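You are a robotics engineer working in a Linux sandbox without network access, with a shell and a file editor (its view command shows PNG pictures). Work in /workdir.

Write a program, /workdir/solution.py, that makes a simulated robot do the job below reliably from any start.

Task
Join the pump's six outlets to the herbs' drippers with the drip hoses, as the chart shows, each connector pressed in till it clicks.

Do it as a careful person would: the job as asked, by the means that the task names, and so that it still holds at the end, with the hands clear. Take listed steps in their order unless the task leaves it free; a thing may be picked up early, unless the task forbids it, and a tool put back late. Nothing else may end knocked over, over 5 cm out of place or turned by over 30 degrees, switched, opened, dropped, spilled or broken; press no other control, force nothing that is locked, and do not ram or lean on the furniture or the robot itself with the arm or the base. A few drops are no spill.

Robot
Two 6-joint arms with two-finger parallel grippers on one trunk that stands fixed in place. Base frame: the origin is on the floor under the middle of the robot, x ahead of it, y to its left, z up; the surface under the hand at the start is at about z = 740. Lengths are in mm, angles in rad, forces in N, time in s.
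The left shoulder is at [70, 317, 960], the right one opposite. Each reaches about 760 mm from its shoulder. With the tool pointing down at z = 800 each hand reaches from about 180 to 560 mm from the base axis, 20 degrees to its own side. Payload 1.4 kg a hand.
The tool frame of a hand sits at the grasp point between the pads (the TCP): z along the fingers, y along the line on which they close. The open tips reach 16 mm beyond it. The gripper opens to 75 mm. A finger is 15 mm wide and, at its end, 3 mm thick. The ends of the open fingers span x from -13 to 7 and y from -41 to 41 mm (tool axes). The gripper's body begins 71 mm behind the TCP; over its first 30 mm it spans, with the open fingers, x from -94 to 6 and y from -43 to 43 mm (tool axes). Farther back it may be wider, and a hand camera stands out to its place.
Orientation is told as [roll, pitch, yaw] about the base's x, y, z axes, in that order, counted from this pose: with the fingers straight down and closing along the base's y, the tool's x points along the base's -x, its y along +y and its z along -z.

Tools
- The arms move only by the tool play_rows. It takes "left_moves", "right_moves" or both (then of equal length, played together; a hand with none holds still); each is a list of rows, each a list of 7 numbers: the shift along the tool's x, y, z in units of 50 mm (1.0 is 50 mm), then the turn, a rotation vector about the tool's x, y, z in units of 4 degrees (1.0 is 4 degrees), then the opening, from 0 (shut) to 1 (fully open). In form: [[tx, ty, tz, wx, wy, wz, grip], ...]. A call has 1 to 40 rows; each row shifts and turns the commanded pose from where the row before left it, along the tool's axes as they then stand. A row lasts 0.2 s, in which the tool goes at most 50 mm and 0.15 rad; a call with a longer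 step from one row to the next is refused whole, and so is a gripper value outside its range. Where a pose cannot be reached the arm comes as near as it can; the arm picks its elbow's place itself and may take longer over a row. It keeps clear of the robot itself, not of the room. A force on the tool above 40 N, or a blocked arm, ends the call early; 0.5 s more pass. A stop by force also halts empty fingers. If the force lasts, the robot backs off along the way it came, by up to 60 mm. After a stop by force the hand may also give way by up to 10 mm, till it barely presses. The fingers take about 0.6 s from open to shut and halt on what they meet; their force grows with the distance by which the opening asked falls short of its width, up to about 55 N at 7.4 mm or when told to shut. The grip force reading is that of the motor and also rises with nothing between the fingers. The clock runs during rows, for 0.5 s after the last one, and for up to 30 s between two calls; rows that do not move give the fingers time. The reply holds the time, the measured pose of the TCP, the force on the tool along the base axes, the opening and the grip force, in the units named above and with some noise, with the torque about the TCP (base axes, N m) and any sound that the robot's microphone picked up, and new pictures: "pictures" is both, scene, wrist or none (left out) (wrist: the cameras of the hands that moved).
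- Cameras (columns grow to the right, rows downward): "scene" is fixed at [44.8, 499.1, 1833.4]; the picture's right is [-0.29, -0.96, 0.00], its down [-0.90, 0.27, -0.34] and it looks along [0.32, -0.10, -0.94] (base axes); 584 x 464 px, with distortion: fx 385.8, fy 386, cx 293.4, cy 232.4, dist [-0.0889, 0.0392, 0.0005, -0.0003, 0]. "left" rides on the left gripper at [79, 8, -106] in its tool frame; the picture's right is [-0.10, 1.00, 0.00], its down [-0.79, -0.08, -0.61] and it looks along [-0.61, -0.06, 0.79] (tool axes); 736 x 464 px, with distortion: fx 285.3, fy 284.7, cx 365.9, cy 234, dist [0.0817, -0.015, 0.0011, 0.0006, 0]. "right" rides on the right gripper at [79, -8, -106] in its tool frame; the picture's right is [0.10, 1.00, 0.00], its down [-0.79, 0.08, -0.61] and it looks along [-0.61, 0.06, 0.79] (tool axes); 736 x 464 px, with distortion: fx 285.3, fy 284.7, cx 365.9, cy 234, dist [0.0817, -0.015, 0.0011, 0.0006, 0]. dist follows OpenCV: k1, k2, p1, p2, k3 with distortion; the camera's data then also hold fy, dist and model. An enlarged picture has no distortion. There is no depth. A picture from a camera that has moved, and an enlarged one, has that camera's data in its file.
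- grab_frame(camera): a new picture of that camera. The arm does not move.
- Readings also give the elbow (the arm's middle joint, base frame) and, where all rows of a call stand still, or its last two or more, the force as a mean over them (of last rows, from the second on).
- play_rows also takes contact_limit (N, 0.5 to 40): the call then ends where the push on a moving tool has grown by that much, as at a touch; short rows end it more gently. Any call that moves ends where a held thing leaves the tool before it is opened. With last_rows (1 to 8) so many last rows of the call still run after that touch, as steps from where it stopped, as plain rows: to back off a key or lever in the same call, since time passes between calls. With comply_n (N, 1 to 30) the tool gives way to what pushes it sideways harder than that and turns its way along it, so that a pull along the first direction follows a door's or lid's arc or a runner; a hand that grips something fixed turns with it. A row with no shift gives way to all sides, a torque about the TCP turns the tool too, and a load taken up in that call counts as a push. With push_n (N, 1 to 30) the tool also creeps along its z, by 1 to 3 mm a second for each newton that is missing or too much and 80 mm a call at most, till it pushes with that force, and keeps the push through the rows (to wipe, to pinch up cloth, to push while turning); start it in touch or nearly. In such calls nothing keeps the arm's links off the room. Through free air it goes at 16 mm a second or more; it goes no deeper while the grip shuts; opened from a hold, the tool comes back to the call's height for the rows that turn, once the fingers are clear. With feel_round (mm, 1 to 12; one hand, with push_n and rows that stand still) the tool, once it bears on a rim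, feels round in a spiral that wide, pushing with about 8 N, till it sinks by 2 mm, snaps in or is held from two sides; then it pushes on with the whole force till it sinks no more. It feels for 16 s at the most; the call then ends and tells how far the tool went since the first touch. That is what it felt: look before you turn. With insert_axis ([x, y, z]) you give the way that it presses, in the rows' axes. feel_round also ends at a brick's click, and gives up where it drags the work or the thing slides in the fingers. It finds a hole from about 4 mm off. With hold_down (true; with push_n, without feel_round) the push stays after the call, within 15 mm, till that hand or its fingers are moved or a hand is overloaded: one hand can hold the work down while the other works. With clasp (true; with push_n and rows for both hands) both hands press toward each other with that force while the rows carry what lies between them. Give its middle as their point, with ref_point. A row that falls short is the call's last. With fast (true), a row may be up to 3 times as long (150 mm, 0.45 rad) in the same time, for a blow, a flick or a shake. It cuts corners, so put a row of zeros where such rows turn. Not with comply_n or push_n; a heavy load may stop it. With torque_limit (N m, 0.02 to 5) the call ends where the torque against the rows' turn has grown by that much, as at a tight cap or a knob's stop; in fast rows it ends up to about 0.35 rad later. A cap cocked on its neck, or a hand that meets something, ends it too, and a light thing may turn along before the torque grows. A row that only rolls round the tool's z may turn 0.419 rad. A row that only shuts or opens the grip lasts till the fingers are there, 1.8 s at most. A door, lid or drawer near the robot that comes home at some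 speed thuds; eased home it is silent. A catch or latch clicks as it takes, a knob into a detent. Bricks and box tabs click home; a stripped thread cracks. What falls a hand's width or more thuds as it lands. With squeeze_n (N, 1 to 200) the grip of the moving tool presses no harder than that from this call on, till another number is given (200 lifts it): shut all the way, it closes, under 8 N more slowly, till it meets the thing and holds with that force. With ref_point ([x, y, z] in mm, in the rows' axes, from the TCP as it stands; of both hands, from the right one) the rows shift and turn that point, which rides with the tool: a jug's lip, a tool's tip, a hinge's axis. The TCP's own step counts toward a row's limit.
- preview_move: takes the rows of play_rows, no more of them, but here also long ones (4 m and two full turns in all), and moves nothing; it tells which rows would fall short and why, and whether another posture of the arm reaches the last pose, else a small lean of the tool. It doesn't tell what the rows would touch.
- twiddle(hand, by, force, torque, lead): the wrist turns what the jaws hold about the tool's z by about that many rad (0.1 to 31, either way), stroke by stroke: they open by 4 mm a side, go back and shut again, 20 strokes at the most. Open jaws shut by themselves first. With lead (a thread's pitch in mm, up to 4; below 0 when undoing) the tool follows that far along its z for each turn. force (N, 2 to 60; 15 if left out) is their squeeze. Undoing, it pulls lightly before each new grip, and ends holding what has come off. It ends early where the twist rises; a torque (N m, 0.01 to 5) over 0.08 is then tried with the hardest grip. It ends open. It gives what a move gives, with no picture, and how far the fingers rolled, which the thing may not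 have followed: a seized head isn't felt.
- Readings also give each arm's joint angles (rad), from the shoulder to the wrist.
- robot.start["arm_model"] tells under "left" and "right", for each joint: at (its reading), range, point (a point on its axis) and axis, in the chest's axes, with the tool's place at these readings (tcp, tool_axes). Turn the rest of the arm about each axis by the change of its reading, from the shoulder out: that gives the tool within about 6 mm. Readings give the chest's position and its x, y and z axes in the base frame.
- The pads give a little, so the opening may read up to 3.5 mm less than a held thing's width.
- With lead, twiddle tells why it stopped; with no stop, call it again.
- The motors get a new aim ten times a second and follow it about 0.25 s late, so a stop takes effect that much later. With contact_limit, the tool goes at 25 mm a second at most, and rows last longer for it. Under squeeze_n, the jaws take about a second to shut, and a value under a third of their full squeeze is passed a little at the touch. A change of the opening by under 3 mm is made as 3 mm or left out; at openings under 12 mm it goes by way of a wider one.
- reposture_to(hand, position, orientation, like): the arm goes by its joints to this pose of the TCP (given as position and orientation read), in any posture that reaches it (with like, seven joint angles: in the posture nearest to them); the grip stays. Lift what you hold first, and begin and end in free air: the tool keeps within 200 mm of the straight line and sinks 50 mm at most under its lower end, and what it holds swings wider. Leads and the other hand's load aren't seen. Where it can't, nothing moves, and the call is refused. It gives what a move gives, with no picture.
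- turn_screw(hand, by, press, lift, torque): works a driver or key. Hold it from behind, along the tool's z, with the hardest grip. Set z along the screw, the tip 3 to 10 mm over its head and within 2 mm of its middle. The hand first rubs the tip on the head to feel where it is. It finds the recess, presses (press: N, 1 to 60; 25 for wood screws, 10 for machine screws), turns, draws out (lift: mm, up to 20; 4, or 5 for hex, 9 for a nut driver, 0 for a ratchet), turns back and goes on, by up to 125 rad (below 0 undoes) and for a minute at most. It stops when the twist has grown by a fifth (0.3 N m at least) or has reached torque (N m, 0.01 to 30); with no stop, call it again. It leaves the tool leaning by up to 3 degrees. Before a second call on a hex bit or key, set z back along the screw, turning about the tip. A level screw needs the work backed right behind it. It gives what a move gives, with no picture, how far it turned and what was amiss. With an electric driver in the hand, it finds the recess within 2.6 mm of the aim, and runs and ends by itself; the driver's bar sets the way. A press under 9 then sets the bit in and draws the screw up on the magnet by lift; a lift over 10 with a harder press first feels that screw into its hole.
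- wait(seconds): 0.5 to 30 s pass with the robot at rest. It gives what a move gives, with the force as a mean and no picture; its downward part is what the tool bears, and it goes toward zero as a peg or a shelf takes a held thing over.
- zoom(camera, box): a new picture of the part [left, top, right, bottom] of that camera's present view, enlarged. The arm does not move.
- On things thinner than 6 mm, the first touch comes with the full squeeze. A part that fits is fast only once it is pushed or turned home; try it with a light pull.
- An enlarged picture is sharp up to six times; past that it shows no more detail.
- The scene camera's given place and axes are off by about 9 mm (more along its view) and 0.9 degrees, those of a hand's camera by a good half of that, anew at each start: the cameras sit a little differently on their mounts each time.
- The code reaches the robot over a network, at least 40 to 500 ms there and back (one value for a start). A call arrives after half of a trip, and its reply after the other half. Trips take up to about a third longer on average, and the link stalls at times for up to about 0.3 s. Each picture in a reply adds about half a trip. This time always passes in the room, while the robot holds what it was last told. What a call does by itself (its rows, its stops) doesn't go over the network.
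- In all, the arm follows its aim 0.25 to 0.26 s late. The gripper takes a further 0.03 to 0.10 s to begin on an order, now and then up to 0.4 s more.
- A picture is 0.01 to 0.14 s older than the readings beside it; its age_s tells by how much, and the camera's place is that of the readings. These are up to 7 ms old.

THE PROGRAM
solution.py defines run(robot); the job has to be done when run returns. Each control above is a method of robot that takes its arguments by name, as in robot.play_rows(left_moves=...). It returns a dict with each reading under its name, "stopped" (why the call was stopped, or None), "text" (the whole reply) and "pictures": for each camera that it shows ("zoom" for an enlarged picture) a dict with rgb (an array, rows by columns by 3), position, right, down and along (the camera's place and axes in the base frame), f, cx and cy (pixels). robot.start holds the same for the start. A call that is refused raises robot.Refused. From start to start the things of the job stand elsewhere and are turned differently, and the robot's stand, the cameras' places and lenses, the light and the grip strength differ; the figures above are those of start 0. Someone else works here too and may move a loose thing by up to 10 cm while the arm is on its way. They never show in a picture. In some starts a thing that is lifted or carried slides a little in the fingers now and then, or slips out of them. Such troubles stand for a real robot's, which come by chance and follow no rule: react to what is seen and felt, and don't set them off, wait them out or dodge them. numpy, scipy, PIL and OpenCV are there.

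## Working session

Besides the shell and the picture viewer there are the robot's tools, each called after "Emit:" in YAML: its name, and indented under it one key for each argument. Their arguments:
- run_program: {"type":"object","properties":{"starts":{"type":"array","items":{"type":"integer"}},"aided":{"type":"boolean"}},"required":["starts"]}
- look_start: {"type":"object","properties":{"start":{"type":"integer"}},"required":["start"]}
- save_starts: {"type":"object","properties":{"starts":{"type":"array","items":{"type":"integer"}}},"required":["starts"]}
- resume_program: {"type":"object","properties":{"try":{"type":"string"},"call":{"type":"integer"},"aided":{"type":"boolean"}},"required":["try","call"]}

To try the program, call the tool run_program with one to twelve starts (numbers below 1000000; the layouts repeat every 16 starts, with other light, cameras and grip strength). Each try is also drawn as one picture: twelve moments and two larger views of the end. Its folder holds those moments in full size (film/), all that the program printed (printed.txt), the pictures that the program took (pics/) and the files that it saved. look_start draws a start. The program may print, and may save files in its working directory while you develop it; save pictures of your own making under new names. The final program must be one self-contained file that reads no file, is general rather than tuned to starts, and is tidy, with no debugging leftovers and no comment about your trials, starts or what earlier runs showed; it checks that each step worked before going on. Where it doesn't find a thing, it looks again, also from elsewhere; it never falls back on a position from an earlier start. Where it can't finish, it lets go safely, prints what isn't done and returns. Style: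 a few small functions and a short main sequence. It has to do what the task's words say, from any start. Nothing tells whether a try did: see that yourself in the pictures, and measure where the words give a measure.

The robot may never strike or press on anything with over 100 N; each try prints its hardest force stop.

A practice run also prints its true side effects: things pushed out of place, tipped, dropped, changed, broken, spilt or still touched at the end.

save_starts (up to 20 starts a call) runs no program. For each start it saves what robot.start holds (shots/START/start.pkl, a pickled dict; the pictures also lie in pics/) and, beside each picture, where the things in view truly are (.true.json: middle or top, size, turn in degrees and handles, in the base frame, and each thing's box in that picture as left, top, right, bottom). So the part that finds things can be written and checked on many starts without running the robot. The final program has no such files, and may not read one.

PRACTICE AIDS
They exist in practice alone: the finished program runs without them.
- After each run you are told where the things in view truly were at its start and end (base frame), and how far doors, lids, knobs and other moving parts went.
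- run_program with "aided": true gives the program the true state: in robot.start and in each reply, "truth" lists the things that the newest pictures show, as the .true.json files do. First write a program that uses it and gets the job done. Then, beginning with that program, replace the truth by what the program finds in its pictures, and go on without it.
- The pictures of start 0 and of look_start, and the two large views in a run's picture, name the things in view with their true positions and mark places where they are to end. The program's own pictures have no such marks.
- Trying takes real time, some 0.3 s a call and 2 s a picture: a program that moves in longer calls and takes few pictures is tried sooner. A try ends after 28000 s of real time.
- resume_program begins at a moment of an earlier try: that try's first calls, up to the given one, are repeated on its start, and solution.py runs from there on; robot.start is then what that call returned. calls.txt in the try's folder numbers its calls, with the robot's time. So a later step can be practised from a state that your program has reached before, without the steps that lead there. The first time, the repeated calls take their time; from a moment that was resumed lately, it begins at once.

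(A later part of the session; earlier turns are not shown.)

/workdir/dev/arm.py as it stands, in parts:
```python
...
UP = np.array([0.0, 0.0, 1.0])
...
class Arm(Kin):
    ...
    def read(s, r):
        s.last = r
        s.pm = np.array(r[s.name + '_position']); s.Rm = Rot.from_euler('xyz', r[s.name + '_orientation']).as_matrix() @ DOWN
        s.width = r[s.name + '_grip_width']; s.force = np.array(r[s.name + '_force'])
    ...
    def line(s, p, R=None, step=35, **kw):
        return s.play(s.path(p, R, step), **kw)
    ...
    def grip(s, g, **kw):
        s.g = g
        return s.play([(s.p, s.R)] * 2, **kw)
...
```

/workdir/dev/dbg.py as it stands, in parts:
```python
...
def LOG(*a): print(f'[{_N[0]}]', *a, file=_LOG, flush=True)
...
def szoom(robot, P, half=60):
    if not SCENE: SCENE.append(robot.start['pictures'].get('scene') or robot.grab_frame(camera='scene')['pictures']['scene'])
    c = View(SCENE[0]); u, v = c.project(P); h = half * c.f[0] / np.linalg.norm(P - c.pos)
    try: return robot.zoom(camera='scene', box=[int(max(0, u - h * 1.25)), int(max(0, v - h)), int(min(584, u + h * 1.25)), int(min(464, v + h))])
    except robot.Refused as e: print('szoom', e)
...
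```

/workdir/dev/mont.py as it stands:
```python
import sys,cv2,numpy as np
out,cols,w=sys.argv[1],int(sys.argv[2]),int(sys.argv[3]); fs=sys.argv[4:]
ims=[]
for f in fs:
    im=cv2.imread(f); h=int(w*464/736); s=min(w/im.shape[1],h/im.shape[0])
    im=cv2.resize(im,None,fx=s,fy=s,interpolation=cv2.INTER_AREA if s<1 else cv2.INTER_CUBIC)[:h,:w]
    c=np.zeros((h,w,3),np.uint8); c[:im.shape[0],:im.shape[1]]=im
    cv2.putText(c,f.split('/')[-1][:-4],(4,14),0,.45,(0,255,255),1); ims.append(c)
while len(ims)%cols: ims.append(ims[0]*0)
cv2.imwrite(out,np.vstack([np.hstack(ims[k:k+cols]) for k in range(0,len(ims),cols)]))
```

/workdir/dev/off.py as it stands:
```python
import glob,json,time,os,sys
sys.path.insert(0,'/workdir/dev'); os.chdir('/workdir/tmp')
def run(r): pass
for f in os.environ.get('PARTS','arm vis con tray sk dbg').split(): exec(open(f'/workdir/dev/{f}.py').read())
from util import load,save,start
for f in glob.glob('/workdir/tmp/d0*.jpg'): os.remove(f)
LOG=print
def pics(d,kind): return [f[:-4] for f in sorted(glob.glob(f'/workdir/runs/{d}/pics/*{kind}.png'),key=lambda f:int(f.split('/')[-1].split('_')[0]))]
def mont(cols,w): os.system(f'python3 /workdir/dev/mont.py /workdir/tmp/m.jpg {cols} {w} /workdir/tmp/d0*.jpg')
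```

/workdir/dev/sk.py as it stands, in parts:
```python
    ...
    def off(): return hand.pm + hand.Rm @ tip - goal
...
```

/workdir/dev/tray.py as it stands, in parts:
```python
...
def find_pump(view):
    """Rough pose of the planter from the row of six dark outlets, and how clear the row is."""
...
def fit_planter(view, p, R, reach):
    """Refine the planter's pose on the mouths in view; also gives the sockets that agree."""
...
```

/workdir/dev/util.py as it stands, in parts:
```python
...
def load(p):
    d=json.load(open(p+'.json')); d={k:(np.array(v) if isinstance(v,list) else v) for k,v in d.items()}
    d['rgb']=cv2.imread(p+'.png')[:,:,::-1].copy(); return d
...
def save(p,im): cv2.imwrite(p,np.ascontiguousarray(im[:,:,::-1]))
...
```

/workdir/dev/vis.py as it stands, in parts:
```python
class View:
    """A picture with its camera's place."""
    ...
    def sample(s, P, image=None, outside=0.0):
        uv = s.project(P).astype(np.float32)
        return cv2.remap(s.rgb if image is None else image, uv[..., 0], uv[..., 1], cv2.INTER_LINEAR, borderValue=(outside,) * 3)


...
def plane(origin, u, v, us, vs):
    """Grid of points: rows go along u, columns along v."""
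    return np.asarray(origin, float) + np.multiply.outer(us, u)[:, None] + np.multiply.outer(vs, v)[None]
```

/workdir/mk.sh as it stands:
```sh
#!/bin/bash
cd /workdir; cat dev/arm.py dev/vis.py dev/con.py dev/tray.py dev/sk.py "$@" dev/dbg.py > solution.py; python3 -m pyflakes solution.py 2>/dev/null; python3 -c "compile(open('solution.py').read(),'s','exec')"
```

```bash
cd /workdir && d=$(ls -d runs/0* | tail -1); echo $d; grep -v '^left_\|^right_' $d/log.txt | cut -c1-200; python3 dev/mont.py tmp/m.jpg 3 520 runs/017_start3/pics/189_zoom.png runs/017_start3/pics/190_zoom.png $(ls $d/pics/*.png | tail -4)
```

```text
runs/018_start3
[1] time: 170.3
left joints allow a turn about the tool's z of: [2.094, -2.094]
chest position: [0.2, -0.0, 960.0]
chest axes: [[1.0, 0.0, 0.0], [0.0, 1.0, 0.0], [0.0, 0.0, 1.0]]
[2] L t 171.9 2 cmd [349.7 305.5 810.8] err [-0.5  0.4 -0.1] [-0.1  0.2  0. ] F [-1.3 -1.2  2.3] w 12.7  
[3] L t 172.7 1 cmd [349.7 305.5 812.3] err [-0.4  0.3 -1.2] [-0.1  0.2  0. ] F [ 1.3 -0.4 -4.3] w 12.7  
[4] L t 173.6 1 cmd [349.7 305.5 813.8] err [ 0.1  0.1 -1.9] [-0.1  0.3  0. ] F [  1.7  -0.4 -11.6] w 12.7  
[7] L t 174.9 1 cmd [349.7 305.5 815.3] err [ 0.2  0.4 -2.5] [-0.1  0.4  0.1] F [  1.9  -0.7 -15.6] w 12.7  
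[8] L t 175.8 1 cmd [349.7 305.5 816.8] err [ 0.1  0.4 -3.6] [-0.1  0.4  0.1] F [  2.5  -1.1 -14.4] w 12.7  
[9] L t 176.7 1 cmd [349.7 305.5 818.3] err [ 0.1  0.4 -2.4] [-0.1  0.5  0.2] F [ 0.9 -0.9 -6.3] w 12.7  
[10] L t 177.5 1 cmd [349.7 305.5 819.8] err [-0.4  0.5 -0.8] [-0.1  0.6  0.2] F [ 0.  -0.5 -1.5] w 12.7  
[12] L t 178.6 1 cmd [349.7 305.5 821.3] err [ 0.7  0.3 -0.9] [-0.1  0.5  0.1] F [-0.8 -0.3 -0.7] w 12.7  
[13] L t 179.5 1 cmd [349.7 305.5 822.8] err [ 0.7  0.5 -1.1] [-0.1  0.5  0.1] F [-0.2 -0.1 -1.7] w 12.7  
[14] L t 180.4 1 cmd [349.7 305.5 824.3] err [-0.1  0.3 -0.6] [-0.1  0.4  0. ] F [ 0.   0.1 -0.6] w 12.7  
[15] L t 181.3 1 cmd [349.7 305.5 825.8] err [-0.4  1.  -1. ] [-0.1  0.5  0.1] F [-0.1 -0.7 -1.4] w 12.7  
[17] L t 182.4 1 cmd [349.7 305.5 827.3] err [-0.2  0.7 -0.8] [-0.1  0.5  0.1] F [ 1.1 -1.   0.2] w 12.7  
[18] L t 183.3 1 cmd [349.7 305.5 828.8] err [-0.4  0.7 -1. ] [-0.1  0.5  0.1] F [ 0.1 -0.7 -1.7] w 12.7  
[19] L t 184.2 1 cmd [349.7 305.5 830.3] err [-0.7  1.2 -1.1] [-0.1  0.5  0.1] F [ 0.4 -1.2 -1.6] w 12.7  
[20] L t 185.1 1 cmd [349.7 305.5 831.8] err [-0.4  1.4 -0.5] [-0.1  0.5  0.1] F [ 0.  -0.2 -0.5] w 12.7  
```

View /workdir/tmp/m.jpg

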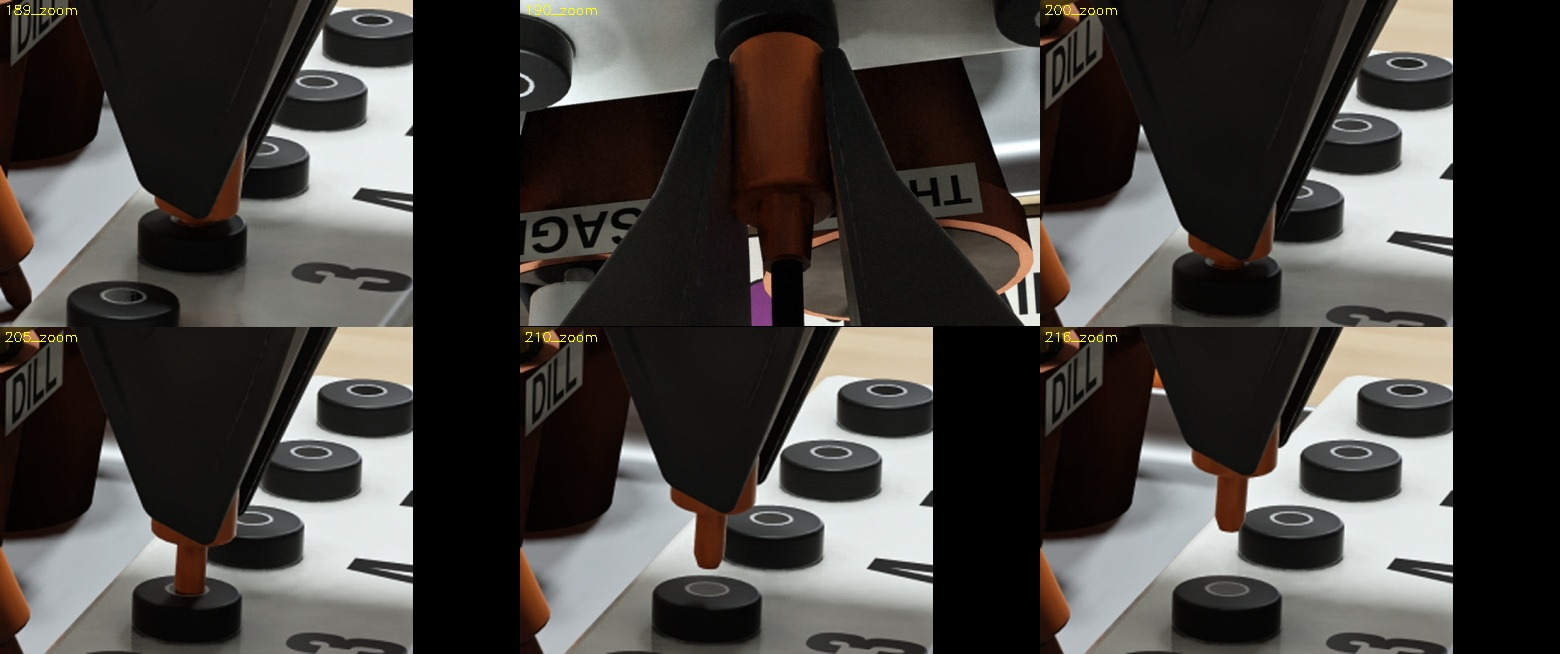

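```bash
cd /workdir && cat > dev/e13.py <<'EOF'


def run(robot):
    left = Arm(robot, 'left'); left.g = 0; S = np.array([353, 305, 797.])
    left.p, left.R = left.pm, left.Rm
    r0 = left.grip(0); szoom(robot, S + 5 * UP, 15)
    for rep in range(2):
        for k in range(30):
            r = left.line(left.p - 1 * UP + 0.15 * left.force * [1, 1, 0]); LOG('P', left.pm, left.force, set(r) - set(r0))
            if left.force[2] > 33: break
        szoom(robot, S + 5 * UP, 15)
        for k in range(22 if rep == 0 else 7):
            r = left.line(left.p + 1 * UP + 0.15 * left.force * [1, 1, 0]); LOG('U', left.pm, left.force, set(r) - set(r0))
        szoom(robot, S + 5 * UP, 15)
EOF
./mk.sh dev/e13.py
```

```text
(no output)
```

Emit:
resume_program:
  try: "017_start3"
  call: 165
  aided: true

```text
start 3: the program ran to its end; ended at 232 s after 75 calls; force stops 0; side effects: dp hose6 b is still touched; picture: runs/019_start3/film.png
truly, at the start (base frame, mm): drip hose middle [426.0, -112.0, 742.0]; hose connector middle [342.0, -157.0, 747.0], turned 104.0 degrees; hose connector middle [331.0, -118.0, 747.0], turned -72.0 degrees; drip hose middle [427.0, 619.0, 744.0]; hose connector middle [386.0, 705.0, 747.0], turned 11.0 degrees; hose connector middle [424.0, 715.0, 747.0], turned 15.0 degrees; drip hose middle [482.0, 613.0, 742.0]; hose connector middle [460.0, 706.0, 747.0], turned -2.0 degrees; hose connector middle [500.0, 706.0, 747.0], turned -177.0 degrees; drip hose middle [556.0, 624.0, 742.0]; hose connector middle [534.0, 716.0, 747.0], turned -1.0 degrees; hose connector middle [574.0, 717.0, 747.0], turned -176.0 degrees; drip hose middle [547.0, 64.0, 745.0]; hose connector middle [475.0, 3.0, 747.0], turned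 -60.0 degrees; hose connector middle [454.0, 37.0, 747.0], turned 123.0 degrees; drip hose middle [590.0, -178.0, 742.0]
truly, at the end (base frame, mm): drip hose middle [426.0, -112.0, 743.0]; hose connector middle [342.0, -157.0, 747.0], turned 88.0 degrees; hose connector middle [331.0, -118.0, 747.0], turned -57.0 degrees; drip hose middle [427.0, 619.0, 744.0]; hose connector middle [386.0, 705.0, 747.0], turned 11.0 degrees; hose connector middle [424.0, 715.0, 747.0], turned 15.0 degrees; drip hose middle [482.0, 613.0, 742.0]; hose connector middle [460.0, 706.0, 747.0], turned -2.0 degrees; hose connector middle [500.0, 706.0, 747.0], turned -177.0 degrees; drip hose middle [556.0, 624.0, 742.0]; hose connector middle [534.0, 716.0, 747.0], turned -1.0 degrees; hose connector middle [574.0, 717.0, 747.0], turned -176.0 degrees; drip hose middle [547.0, 64.0, 745.0]; hose connector middle [473.0, 5.0, 747.0], turned -61.0 degrees; hose connector middle [452.0, 41.0, 747.0], turned 119.0 degrees; drip hose middle [432.0, 290.0, 854.0]
```

```bash
cd /workdir && d=$(ls -d runs/0* | tail -1); echo $d; grep -v ' cmd .* w [0-9.]*  $' $d/log.txt | sed 's/set()//; s/^[^ ]* //' | cut -c1-200 | paste - - ; python3 dev/mont.py tmp/m.jpg 5 340 $(ls $d/pics/*zoom.png | tail -5)
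```

```text
runs/019_start3
P [349.2 305.9 810.7] [-0.9 -0.4  2.7] 	P [349.3 305.9 810.5] [-2.5 -0.6  9.7] 
P [349.3 305.5 810.5] [-2.9  0.3  9.6] 	P [349.1 305.6 810.1] [-1.8 -0.7 12.6] 
P [349.2 305.  809.2] [-2.7 -0.2 13.9] 	L t 177.6 1 cmd [347.9 305.1 804.8] err [ 1.2 -0.3  3.8] [-0.1  0.2 -0.1] F [-2.6  0.4 13.8] w 12.7  ['heard: snap']
P [349.1 304.8 808.6] [-2.6  0.4 13.8] {'heard'}	P [349.  304.6 807.7] [-4.5  0.5 19.2] 
P [348.8 305.  807.5] [-3.8  0.3 21.2] 	P [348.7 305.6 807.4] [-3.3 -0.1 20.4] 
P [348.4 305.7 806.6] [-4.  -1.  25.9] 	P [348.  305.1 805.8] [-4.1  0.  26.6] 
P [347.4 305.  804.8] [-4.5 -0.4 25.9] 	P [347.2 305.1 804.2] [-4.  -0.5 26.9] 
P [347.1 305.2 804. ] [-5.1  0.2 30.6] 	P [346.1 306.1 803.2] [-7.9 -0.1 34.5] 
U [346.9 305.7 803.9] [-4.5 -0.6 28.1] 	U [347.2 305.7 804.4] [-3.9  0.1 26.1] 
U [347.6 305.8 805.1] [-2.7 -0.3 25.4] 	U [348.1 305.8 806.5] [-4.7 -1.  23.9] 
U [348.2 306.1 806.8] [-1.5 -0.4 20.8] 	U [348.5 305.6 806.9] [-2.2  0.1 15.4] 
U [348.6 305.4 807.1] [1.8 0.4 9.9] 	U [348.8 305.4 807.4] [-0.3  0.4  4.4] 
U [348.8 305.4 807.4] [-0.4  1.3  4.3] 	U [348.7 305.4 807.8] [ 3.2 -0.4  0.2] 
U [348.8 305.6 807.8] [1.3 0.6 0.1] 	U [348.9 305.8 808.1] [2.1 0.  0.8] 
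U [348.7 305.  808.4] [ 4.6 -0.7 -4.8] 	U [348.2 304.4 808.7] [ 2.4  0.4 -6.8] 
U [348.2 304.4 808.8] [ 3.1  0.2 -6.3] 	U [347.7 304.7 809.7] [ 5.8 -0.4 -8.5] 
U [347.6 304.2 810.2] [ 4.2  0.8 -8.3] 	U [347.6 304.  810.9] [ 4.7 -0.1 -8.7] 
U [347.3 305.3 812.6] [ 4.2 -1.3 -7.8] 	U [347.5 304.9 814.5] [ 3.   0.2 -7.6] 
U [347.5 304.3 815.8] [ 2.1 -1.  -6.1] 	L t 205.1 1 cmd [344.7 304.7 817.8] err [ 2.5 -0.5  0. ] [-0.2 -0.4 -0.1] F [ 0.3  0.1 -1.5] w 12.7  ['heard: pop']
U [347.2 304.2 817.8] [ 0.3  0.1 -1.5] {'heard'}	P [347.1 304.1 817.8] [ 1.7  0.4 -1.4] 
P [347.  304.1 817.5] [1.3 0.1 1.6] 	P [347.  304.8 816.7] [0.  0.1 2.7] 
P [347.1 304.  816.6] [0.4 1.  3.9] 	P [347.7 304.7 815.6] [-0.4  0.1  5.4] 
P [347.4 304.4 814.3] [-0.3  0.1  5.7] 	P [347.4 304.5 813.8] [-0.7 -0.2  8.7] 
P [347.3 304.7 813. ] [-2.3  0.3 11.3] 	P [347.4 304.5 812.2] [-1.4 -0.1 12.5] 
P [347.3 304.5 811.7] [-3.  -0.3 13.7] 	P [347.  304.7 810.4] [-0.5  0.  11.8] 
P [347.4 304.5 809.5] [-0.8  0.1 13.9] 	P [347.3 305.  809. ] [-3.1 -0.3 13.9] 
L t 217.6 1 cmd [343.3 304.9 803.8] err [3.9 0.5 4.8] [-0.2 -0.7  0.1] F [-2.1  0.2 12.3] w 12.7  ['heard: snap']	P [347.2 305.4 808.6] [-2.1  0.2 12.3] {'heard'}
P [347.1 305.1 807.1] [-1.3  0.1 15. ] 	P [346.9 305.1 806.9] [-1.5 -0.5 18.2] 
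P [346.8 305.2 806.6] [-3.6 -0.7 23.5] 	P [346.2 305.4 806.3] [-3.8 -0.4 25.2] 
P [345.9 305.2 805.5] [-3.9 -0.6 25.8] 	P [345.4 305.4 803.9] [-5.3 -0.8 27.9] 
P [345.3 304.9 803.8] [-5.3  0.6 30.5] 	P [345.2 305.4 803.7] [-4.1 -0.4 29.4] 
P [344.5 304.8 803. ] [-7.6  0.  34.9] 	U [344.7 304.9 803.3] [-5.6  0.7 31.3] 
U [344.8 304.9 803.4] [-4.4  0.2 30.4] 	U [345.9 305.5 805.3] [-3.3 -0.3 23.1] 
U [345.9 305.1 805.3] [-3.  -0.5 25.7] 	U [346.3 304.5 805.9] [-4.  -0.4 23.7] 
U [346.4 304.2 806.4] [-0.3  0.2 17. ] 	U [346.6 304.1 806.6] [ 0.8  1.3 12.6] 
```

View /workdir/tmp/m.jpg

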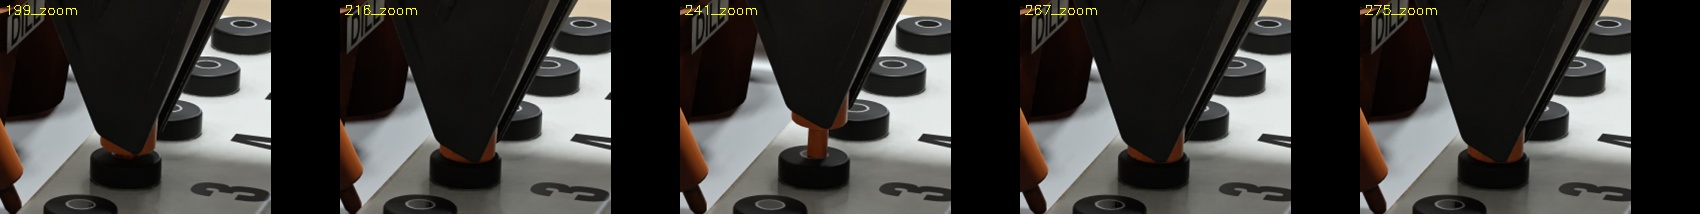

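```bash
cd /workdir
cat > dev/t8.py <<'EOF'
exec(open('/workdir/dev/off.py').read())
out=[]
for i in (0,1,8,11,12,3):
    v=View(load(pics(f'009_start{i}','left')[1] if i!=3 else pics('008_start3','left')[1]))
    sc,p,R=find_pump(v); p,R,ok=fit_planter(v,p,R,8)
    sl=R@[np.sin(.61),0,np.cos(.61)]
    im=np.uint8(v.sample(plane(p+R@[168,0,-56],sl,R[:,1],np.arange(200,-60,-1),np.arange(280,-280,-1)))).copy()
    im[200,::5]=(255,0,0); im[100,::5]=(255,0,0); im[::5,280]=(255,0,0); out.append(im)
save('/workdir/tmp/m.jpg',np.vstack([np.hstack(out[:3]),np.hstack(out[3:])]))
EOF
python3 dev/t8.py
```

```text
(no output)
```

View /workdir/tmp/m.jpg

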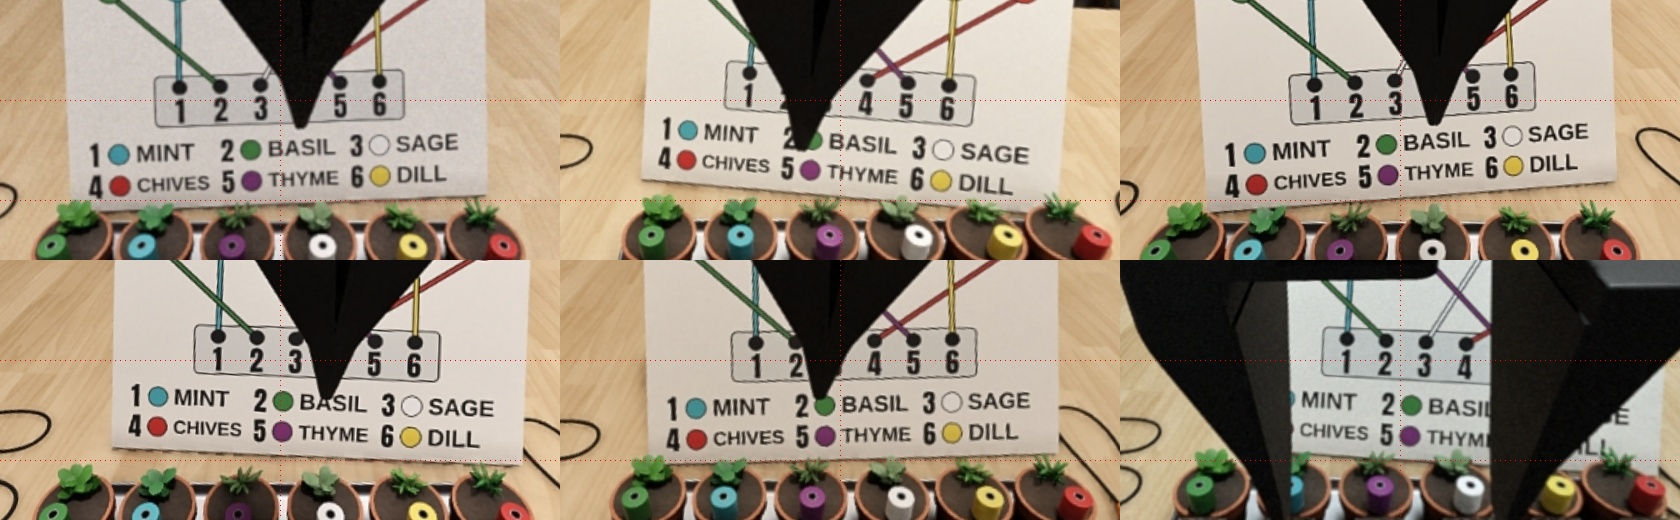

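```bash
cd /workdir && cat mk.sh && ls dev runs && cat dev/arm.py
```

```text
#!/bin/bash
cd /workdir; cat dev/arm.py dev/vis.py dev/con.py dev/tray.py dev/sk.py "$@" dev/dbg.py > solution.py; python3 -m pyflakes solution.py 2>/dev/null; python3 -c "compile(open('solution.py').read(),'s','exec')"
dev:
arm.py
arm_old.py
ba0.py
con.py
dbg.py
e1.py
e10.py
e11.py
e12.py
e13.py
e2.py
e3.py
e4.py
e5.py
e6.py
e7.py
e8.py
e9.py
kin.py
mont.py
off.py
sk.py
t1.py
t2.py
t3.py
t4.py
t5.py
t6.py
t7.py
t8.py
t_ik.py
t_tip.py
tray.py
util.py
vis.py

runs:
002_start3
003_start3
004_start3
005_start3
006_start3
007_start3
008_start3
009_start0
009_start1
009_start11
009_start12
009_start6
009_start7
009_start8
009_start9
010_start3
010_start6
011_start3
012_start3
013_start3
014_start3
015_start3
016_start3
016_start8
017_start3
018_start3
019_start3
from functools import cached_property

import cv2
import numpy as np
from scipy.ndimage import gaussian_filter1d
from scipy.optimize import least_squares
from scipy.spatial.transform import Rotation as Rot

UP = np.array([0.0, 0.0, 1.0])
DOWN = np.diag([-1.0, 1.0, -1.0])
def rv(v): return Rot.from_rotvec(v).as_matrix()
def rlog(R): return Rot.from_matrix(R).as_rotvec()
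def unit(v): return np.asarray(v, float) / np.linalg.norm(v)
def ori(yaw, tilt=0, lean=0):
    """yaw 0: camera toward the robot; tilt>0: camera on top"""
    return Rot.from_euler('ZXY', [yaw, lean, tilt], degrees=True).as_matrix() @ DOWN

class Kin:
    def __init__(s, m, chest):
        P = np.array(m['point']) + chest; A = np.array(m['axis']); q = np.array(m['at'])
        R = np.array(m['tool_axes']).T
        s.sign = np.sign(A[0, 2]); s.base = np.r_[P[0, :2], P[1, 2]]
        s.r0 = np.linalg.norm(P[1] - s.base)
        W = P[6] + A[6] * (A[6] @ (P[5] - P[6]))
        s.L = [np.linalg.norm(v) for v in (P[3] - P[1], P[4] - P[3], W - P[4])]
        s.crank = q[1] + q[3] - np.arccos((P[4, 2] - P[3, 2]) / s.L[1])
        s.w = R.T @ (W - np.array(m['tcp']) - chest)
        s.lo, s.hi = np.delete(np.array(m['range']), 2, 0).T
    def fk(s, q):
        a = np.array([q[1], q[1] + q[2] - s.crank, q[1] + q[2] + q[3]]); az = s.sign * q[0]
        r = s.r0 + np.sin(a) @ s.L
        R = rv(UP * az) @ Rot.from_euler('YXZ', [a[2], s.sign * (q[4] - np.pi / 2), s.sign * q[5]]).as_matrix()
        return s.base + [r * np.cos(az), r * np.sin(az), np.cos(a) @ s.L] - R @ s.w, R
    def ik(s, p, R):
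        W = p + R @ s.w - s.base; az = np.arctan2(W[1], W[0])
        th, ph, ps = Rot.from_matrix(rv(-UP * az) @ R).as_euler('YXZ'); th %= 2 * np.pi
        r, z = np.hypot(*W[:2]) - s.r0 - s.L[2] * np.sin(th), W[2] - s.L[2] * np.cos(th)
        c = (r * r + z * z - s.L[0] ** 2 - s.L[1] ** 2) / (2 * s.L[0] * s.L[1])
        e = np.arccos(np.clip(c, -1, 1))
        q1 = np.arctan2(r, z) - np.arctan2(s.L[1] * np.sin(e), s.L[0] + s.L[1] * np.cos(e))
        return np.array([s.sign * az, q1, e + s.crank, th - q1 - e - s.crank, np.pi / 2 + s.sign * ph, s.sign * ps])
    def margin(s, p, R):
        q = s.ik(np.asarray(p, float), R)
        return min((q - s.lo).min(), (s.hi - q).min(), q[2] - s.crank - 0.3)

    def jac(s, q):
        p, R = s.fk(q)
        cols = []
        for d in np.eye(6) * 1e-5:
            p2, R2 = s.fk(q + d); cols.append(np.r_[(p2 - p) / 1000, rlog(R2 @ R.T)] / 1e-5)
        return np.array(cols).T


class Trouble(Exception):
    """A step did not work."""


class Arm(Kin):
    def __init__(s, robot, name):
        super().__init__(robot.start['arm_model'][name], np.array(robot.start['chest position']))
        s.robot, s.name = robot, name
        s.read(robot.start); s.p, s.R = s.pm, s.Rm; s.g = s.width
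        s.lens = View(robot.start['pictures'].get(name) or robot.grab_frame(camera=name)['pictures'][name])
        s.lens.pos, s.lens.R = s.Rm.T @ (s.lens.pos - s.pm), s.Rm.T @ s.lens.R
        s.offset, s.tint = np.zeros(3), 1.0
    def read(s, r):
        s.last = r
        s.pm = np.array(r[s.name + '_position']); s.Rm = Rot.from_euler('xyz', r[s.name + '_orientation']).as_matrix() @ DOWN
        s.width = r[s.name + '_grip_width']; s.force = np.array(r[s.name + '_force'])
    def play(s, poses, **kw):
        for k in range(0, len(poses), 40):
            rows = []
            for p, R in poses[k:k + 40]:
                rows.append([*map(float, s.R.T @ (p - s.p) / 50), *map(float, np.degrees(rlog(s.R.T @ R)) / 4), float(np.clip(s.g / 75, 0, 1))])
                s.p, s.R = p, R
            r = s.robot.play_rows(**{s.name + '_moves': rows}, **kw); s.read(r)
            if r['stopped'] or np.linalg.norm(s.pm - s.p) > 25:
                s.p, s.R = s.pm, s.Rm
                break
        return r
    def path(s, p, R=None, step=35, turn=0.13):
        p = np.asarray(p, float); R = s.R if R is None else R; w = rlog(s.R.T @ R)
        n = int(max(1, np.ceil(np.linalg.norm(p - s.p) / step), np.ceil(np.linalg.norm(w) / turn)))
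        poses = [(s.p + (p - s.p) * k / n, s.R @ rv(w * k / n)) for k in range(1, n + 1)]
        if min(s.margin(*pose) for pose in poses) < 0.01 < s.margin(p, R):
            a, b = s.ik(s.p, s.R), s.ik(p, R)
            poses = [s.fk(q) for q in np.linspace(a, b, 2 * n + 1)[1:]]
        return poses
    def line(s, p, R=None, step=35, **kw):
        return s.play(s.path(p, R, step), **kw)
    def settle(s, p, R=None, step=35, within=0.8):
        poses = s.path(p, R, step)
        p, R = poses[-1]
        for _ in range(3):
            s.play(poses + [(p + 0.15 * k * UP, R) for k in (1, 2, 3, 2, 1, 0)])
            poses = []
            if np.linalg.norm(s.pm - p) < within:
                break
    def grip(s, g, **kw):
        s.g = g
        return s.play([(s.p, s.R)] * 2, **kw)
    def look(s):
        return View(s.robot.grab_frame(camera=s.name)['pictures'][s.name], s.Rm @ s.offset, s.tint)
    def zoom(s, P, radius):
        X = s.Rm.T @ (P - s.pm) - s.offset
        size = np.array(s.lens.rgb.shape[1::-1])
        half = size * np.clip(radius * s.lens.f[1] / ((X - s.lens.pos) @ s.lens.R[:, 2]) / size[1], 1 / 12, 0.45)
        mid = np.clip(s.lens.project(X), half, size - half)
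        r = s.robot.zoom(camera=s.name, box=[int(x) for x in np.r_[mid - half, mid + half]])
        if s.name + '_position' in r: s.read(r)
        return View(r['pictures']['zoom'], s.Rm @ s.offset, s.tint)
    def to_tool(s, face, axis): return s.Rm.T @ (face - s.pm), s.Rm.T @ axis
    def to_base(s, face, axis): return s.pm + s.Rm @ face, s.Rm @ axis
```

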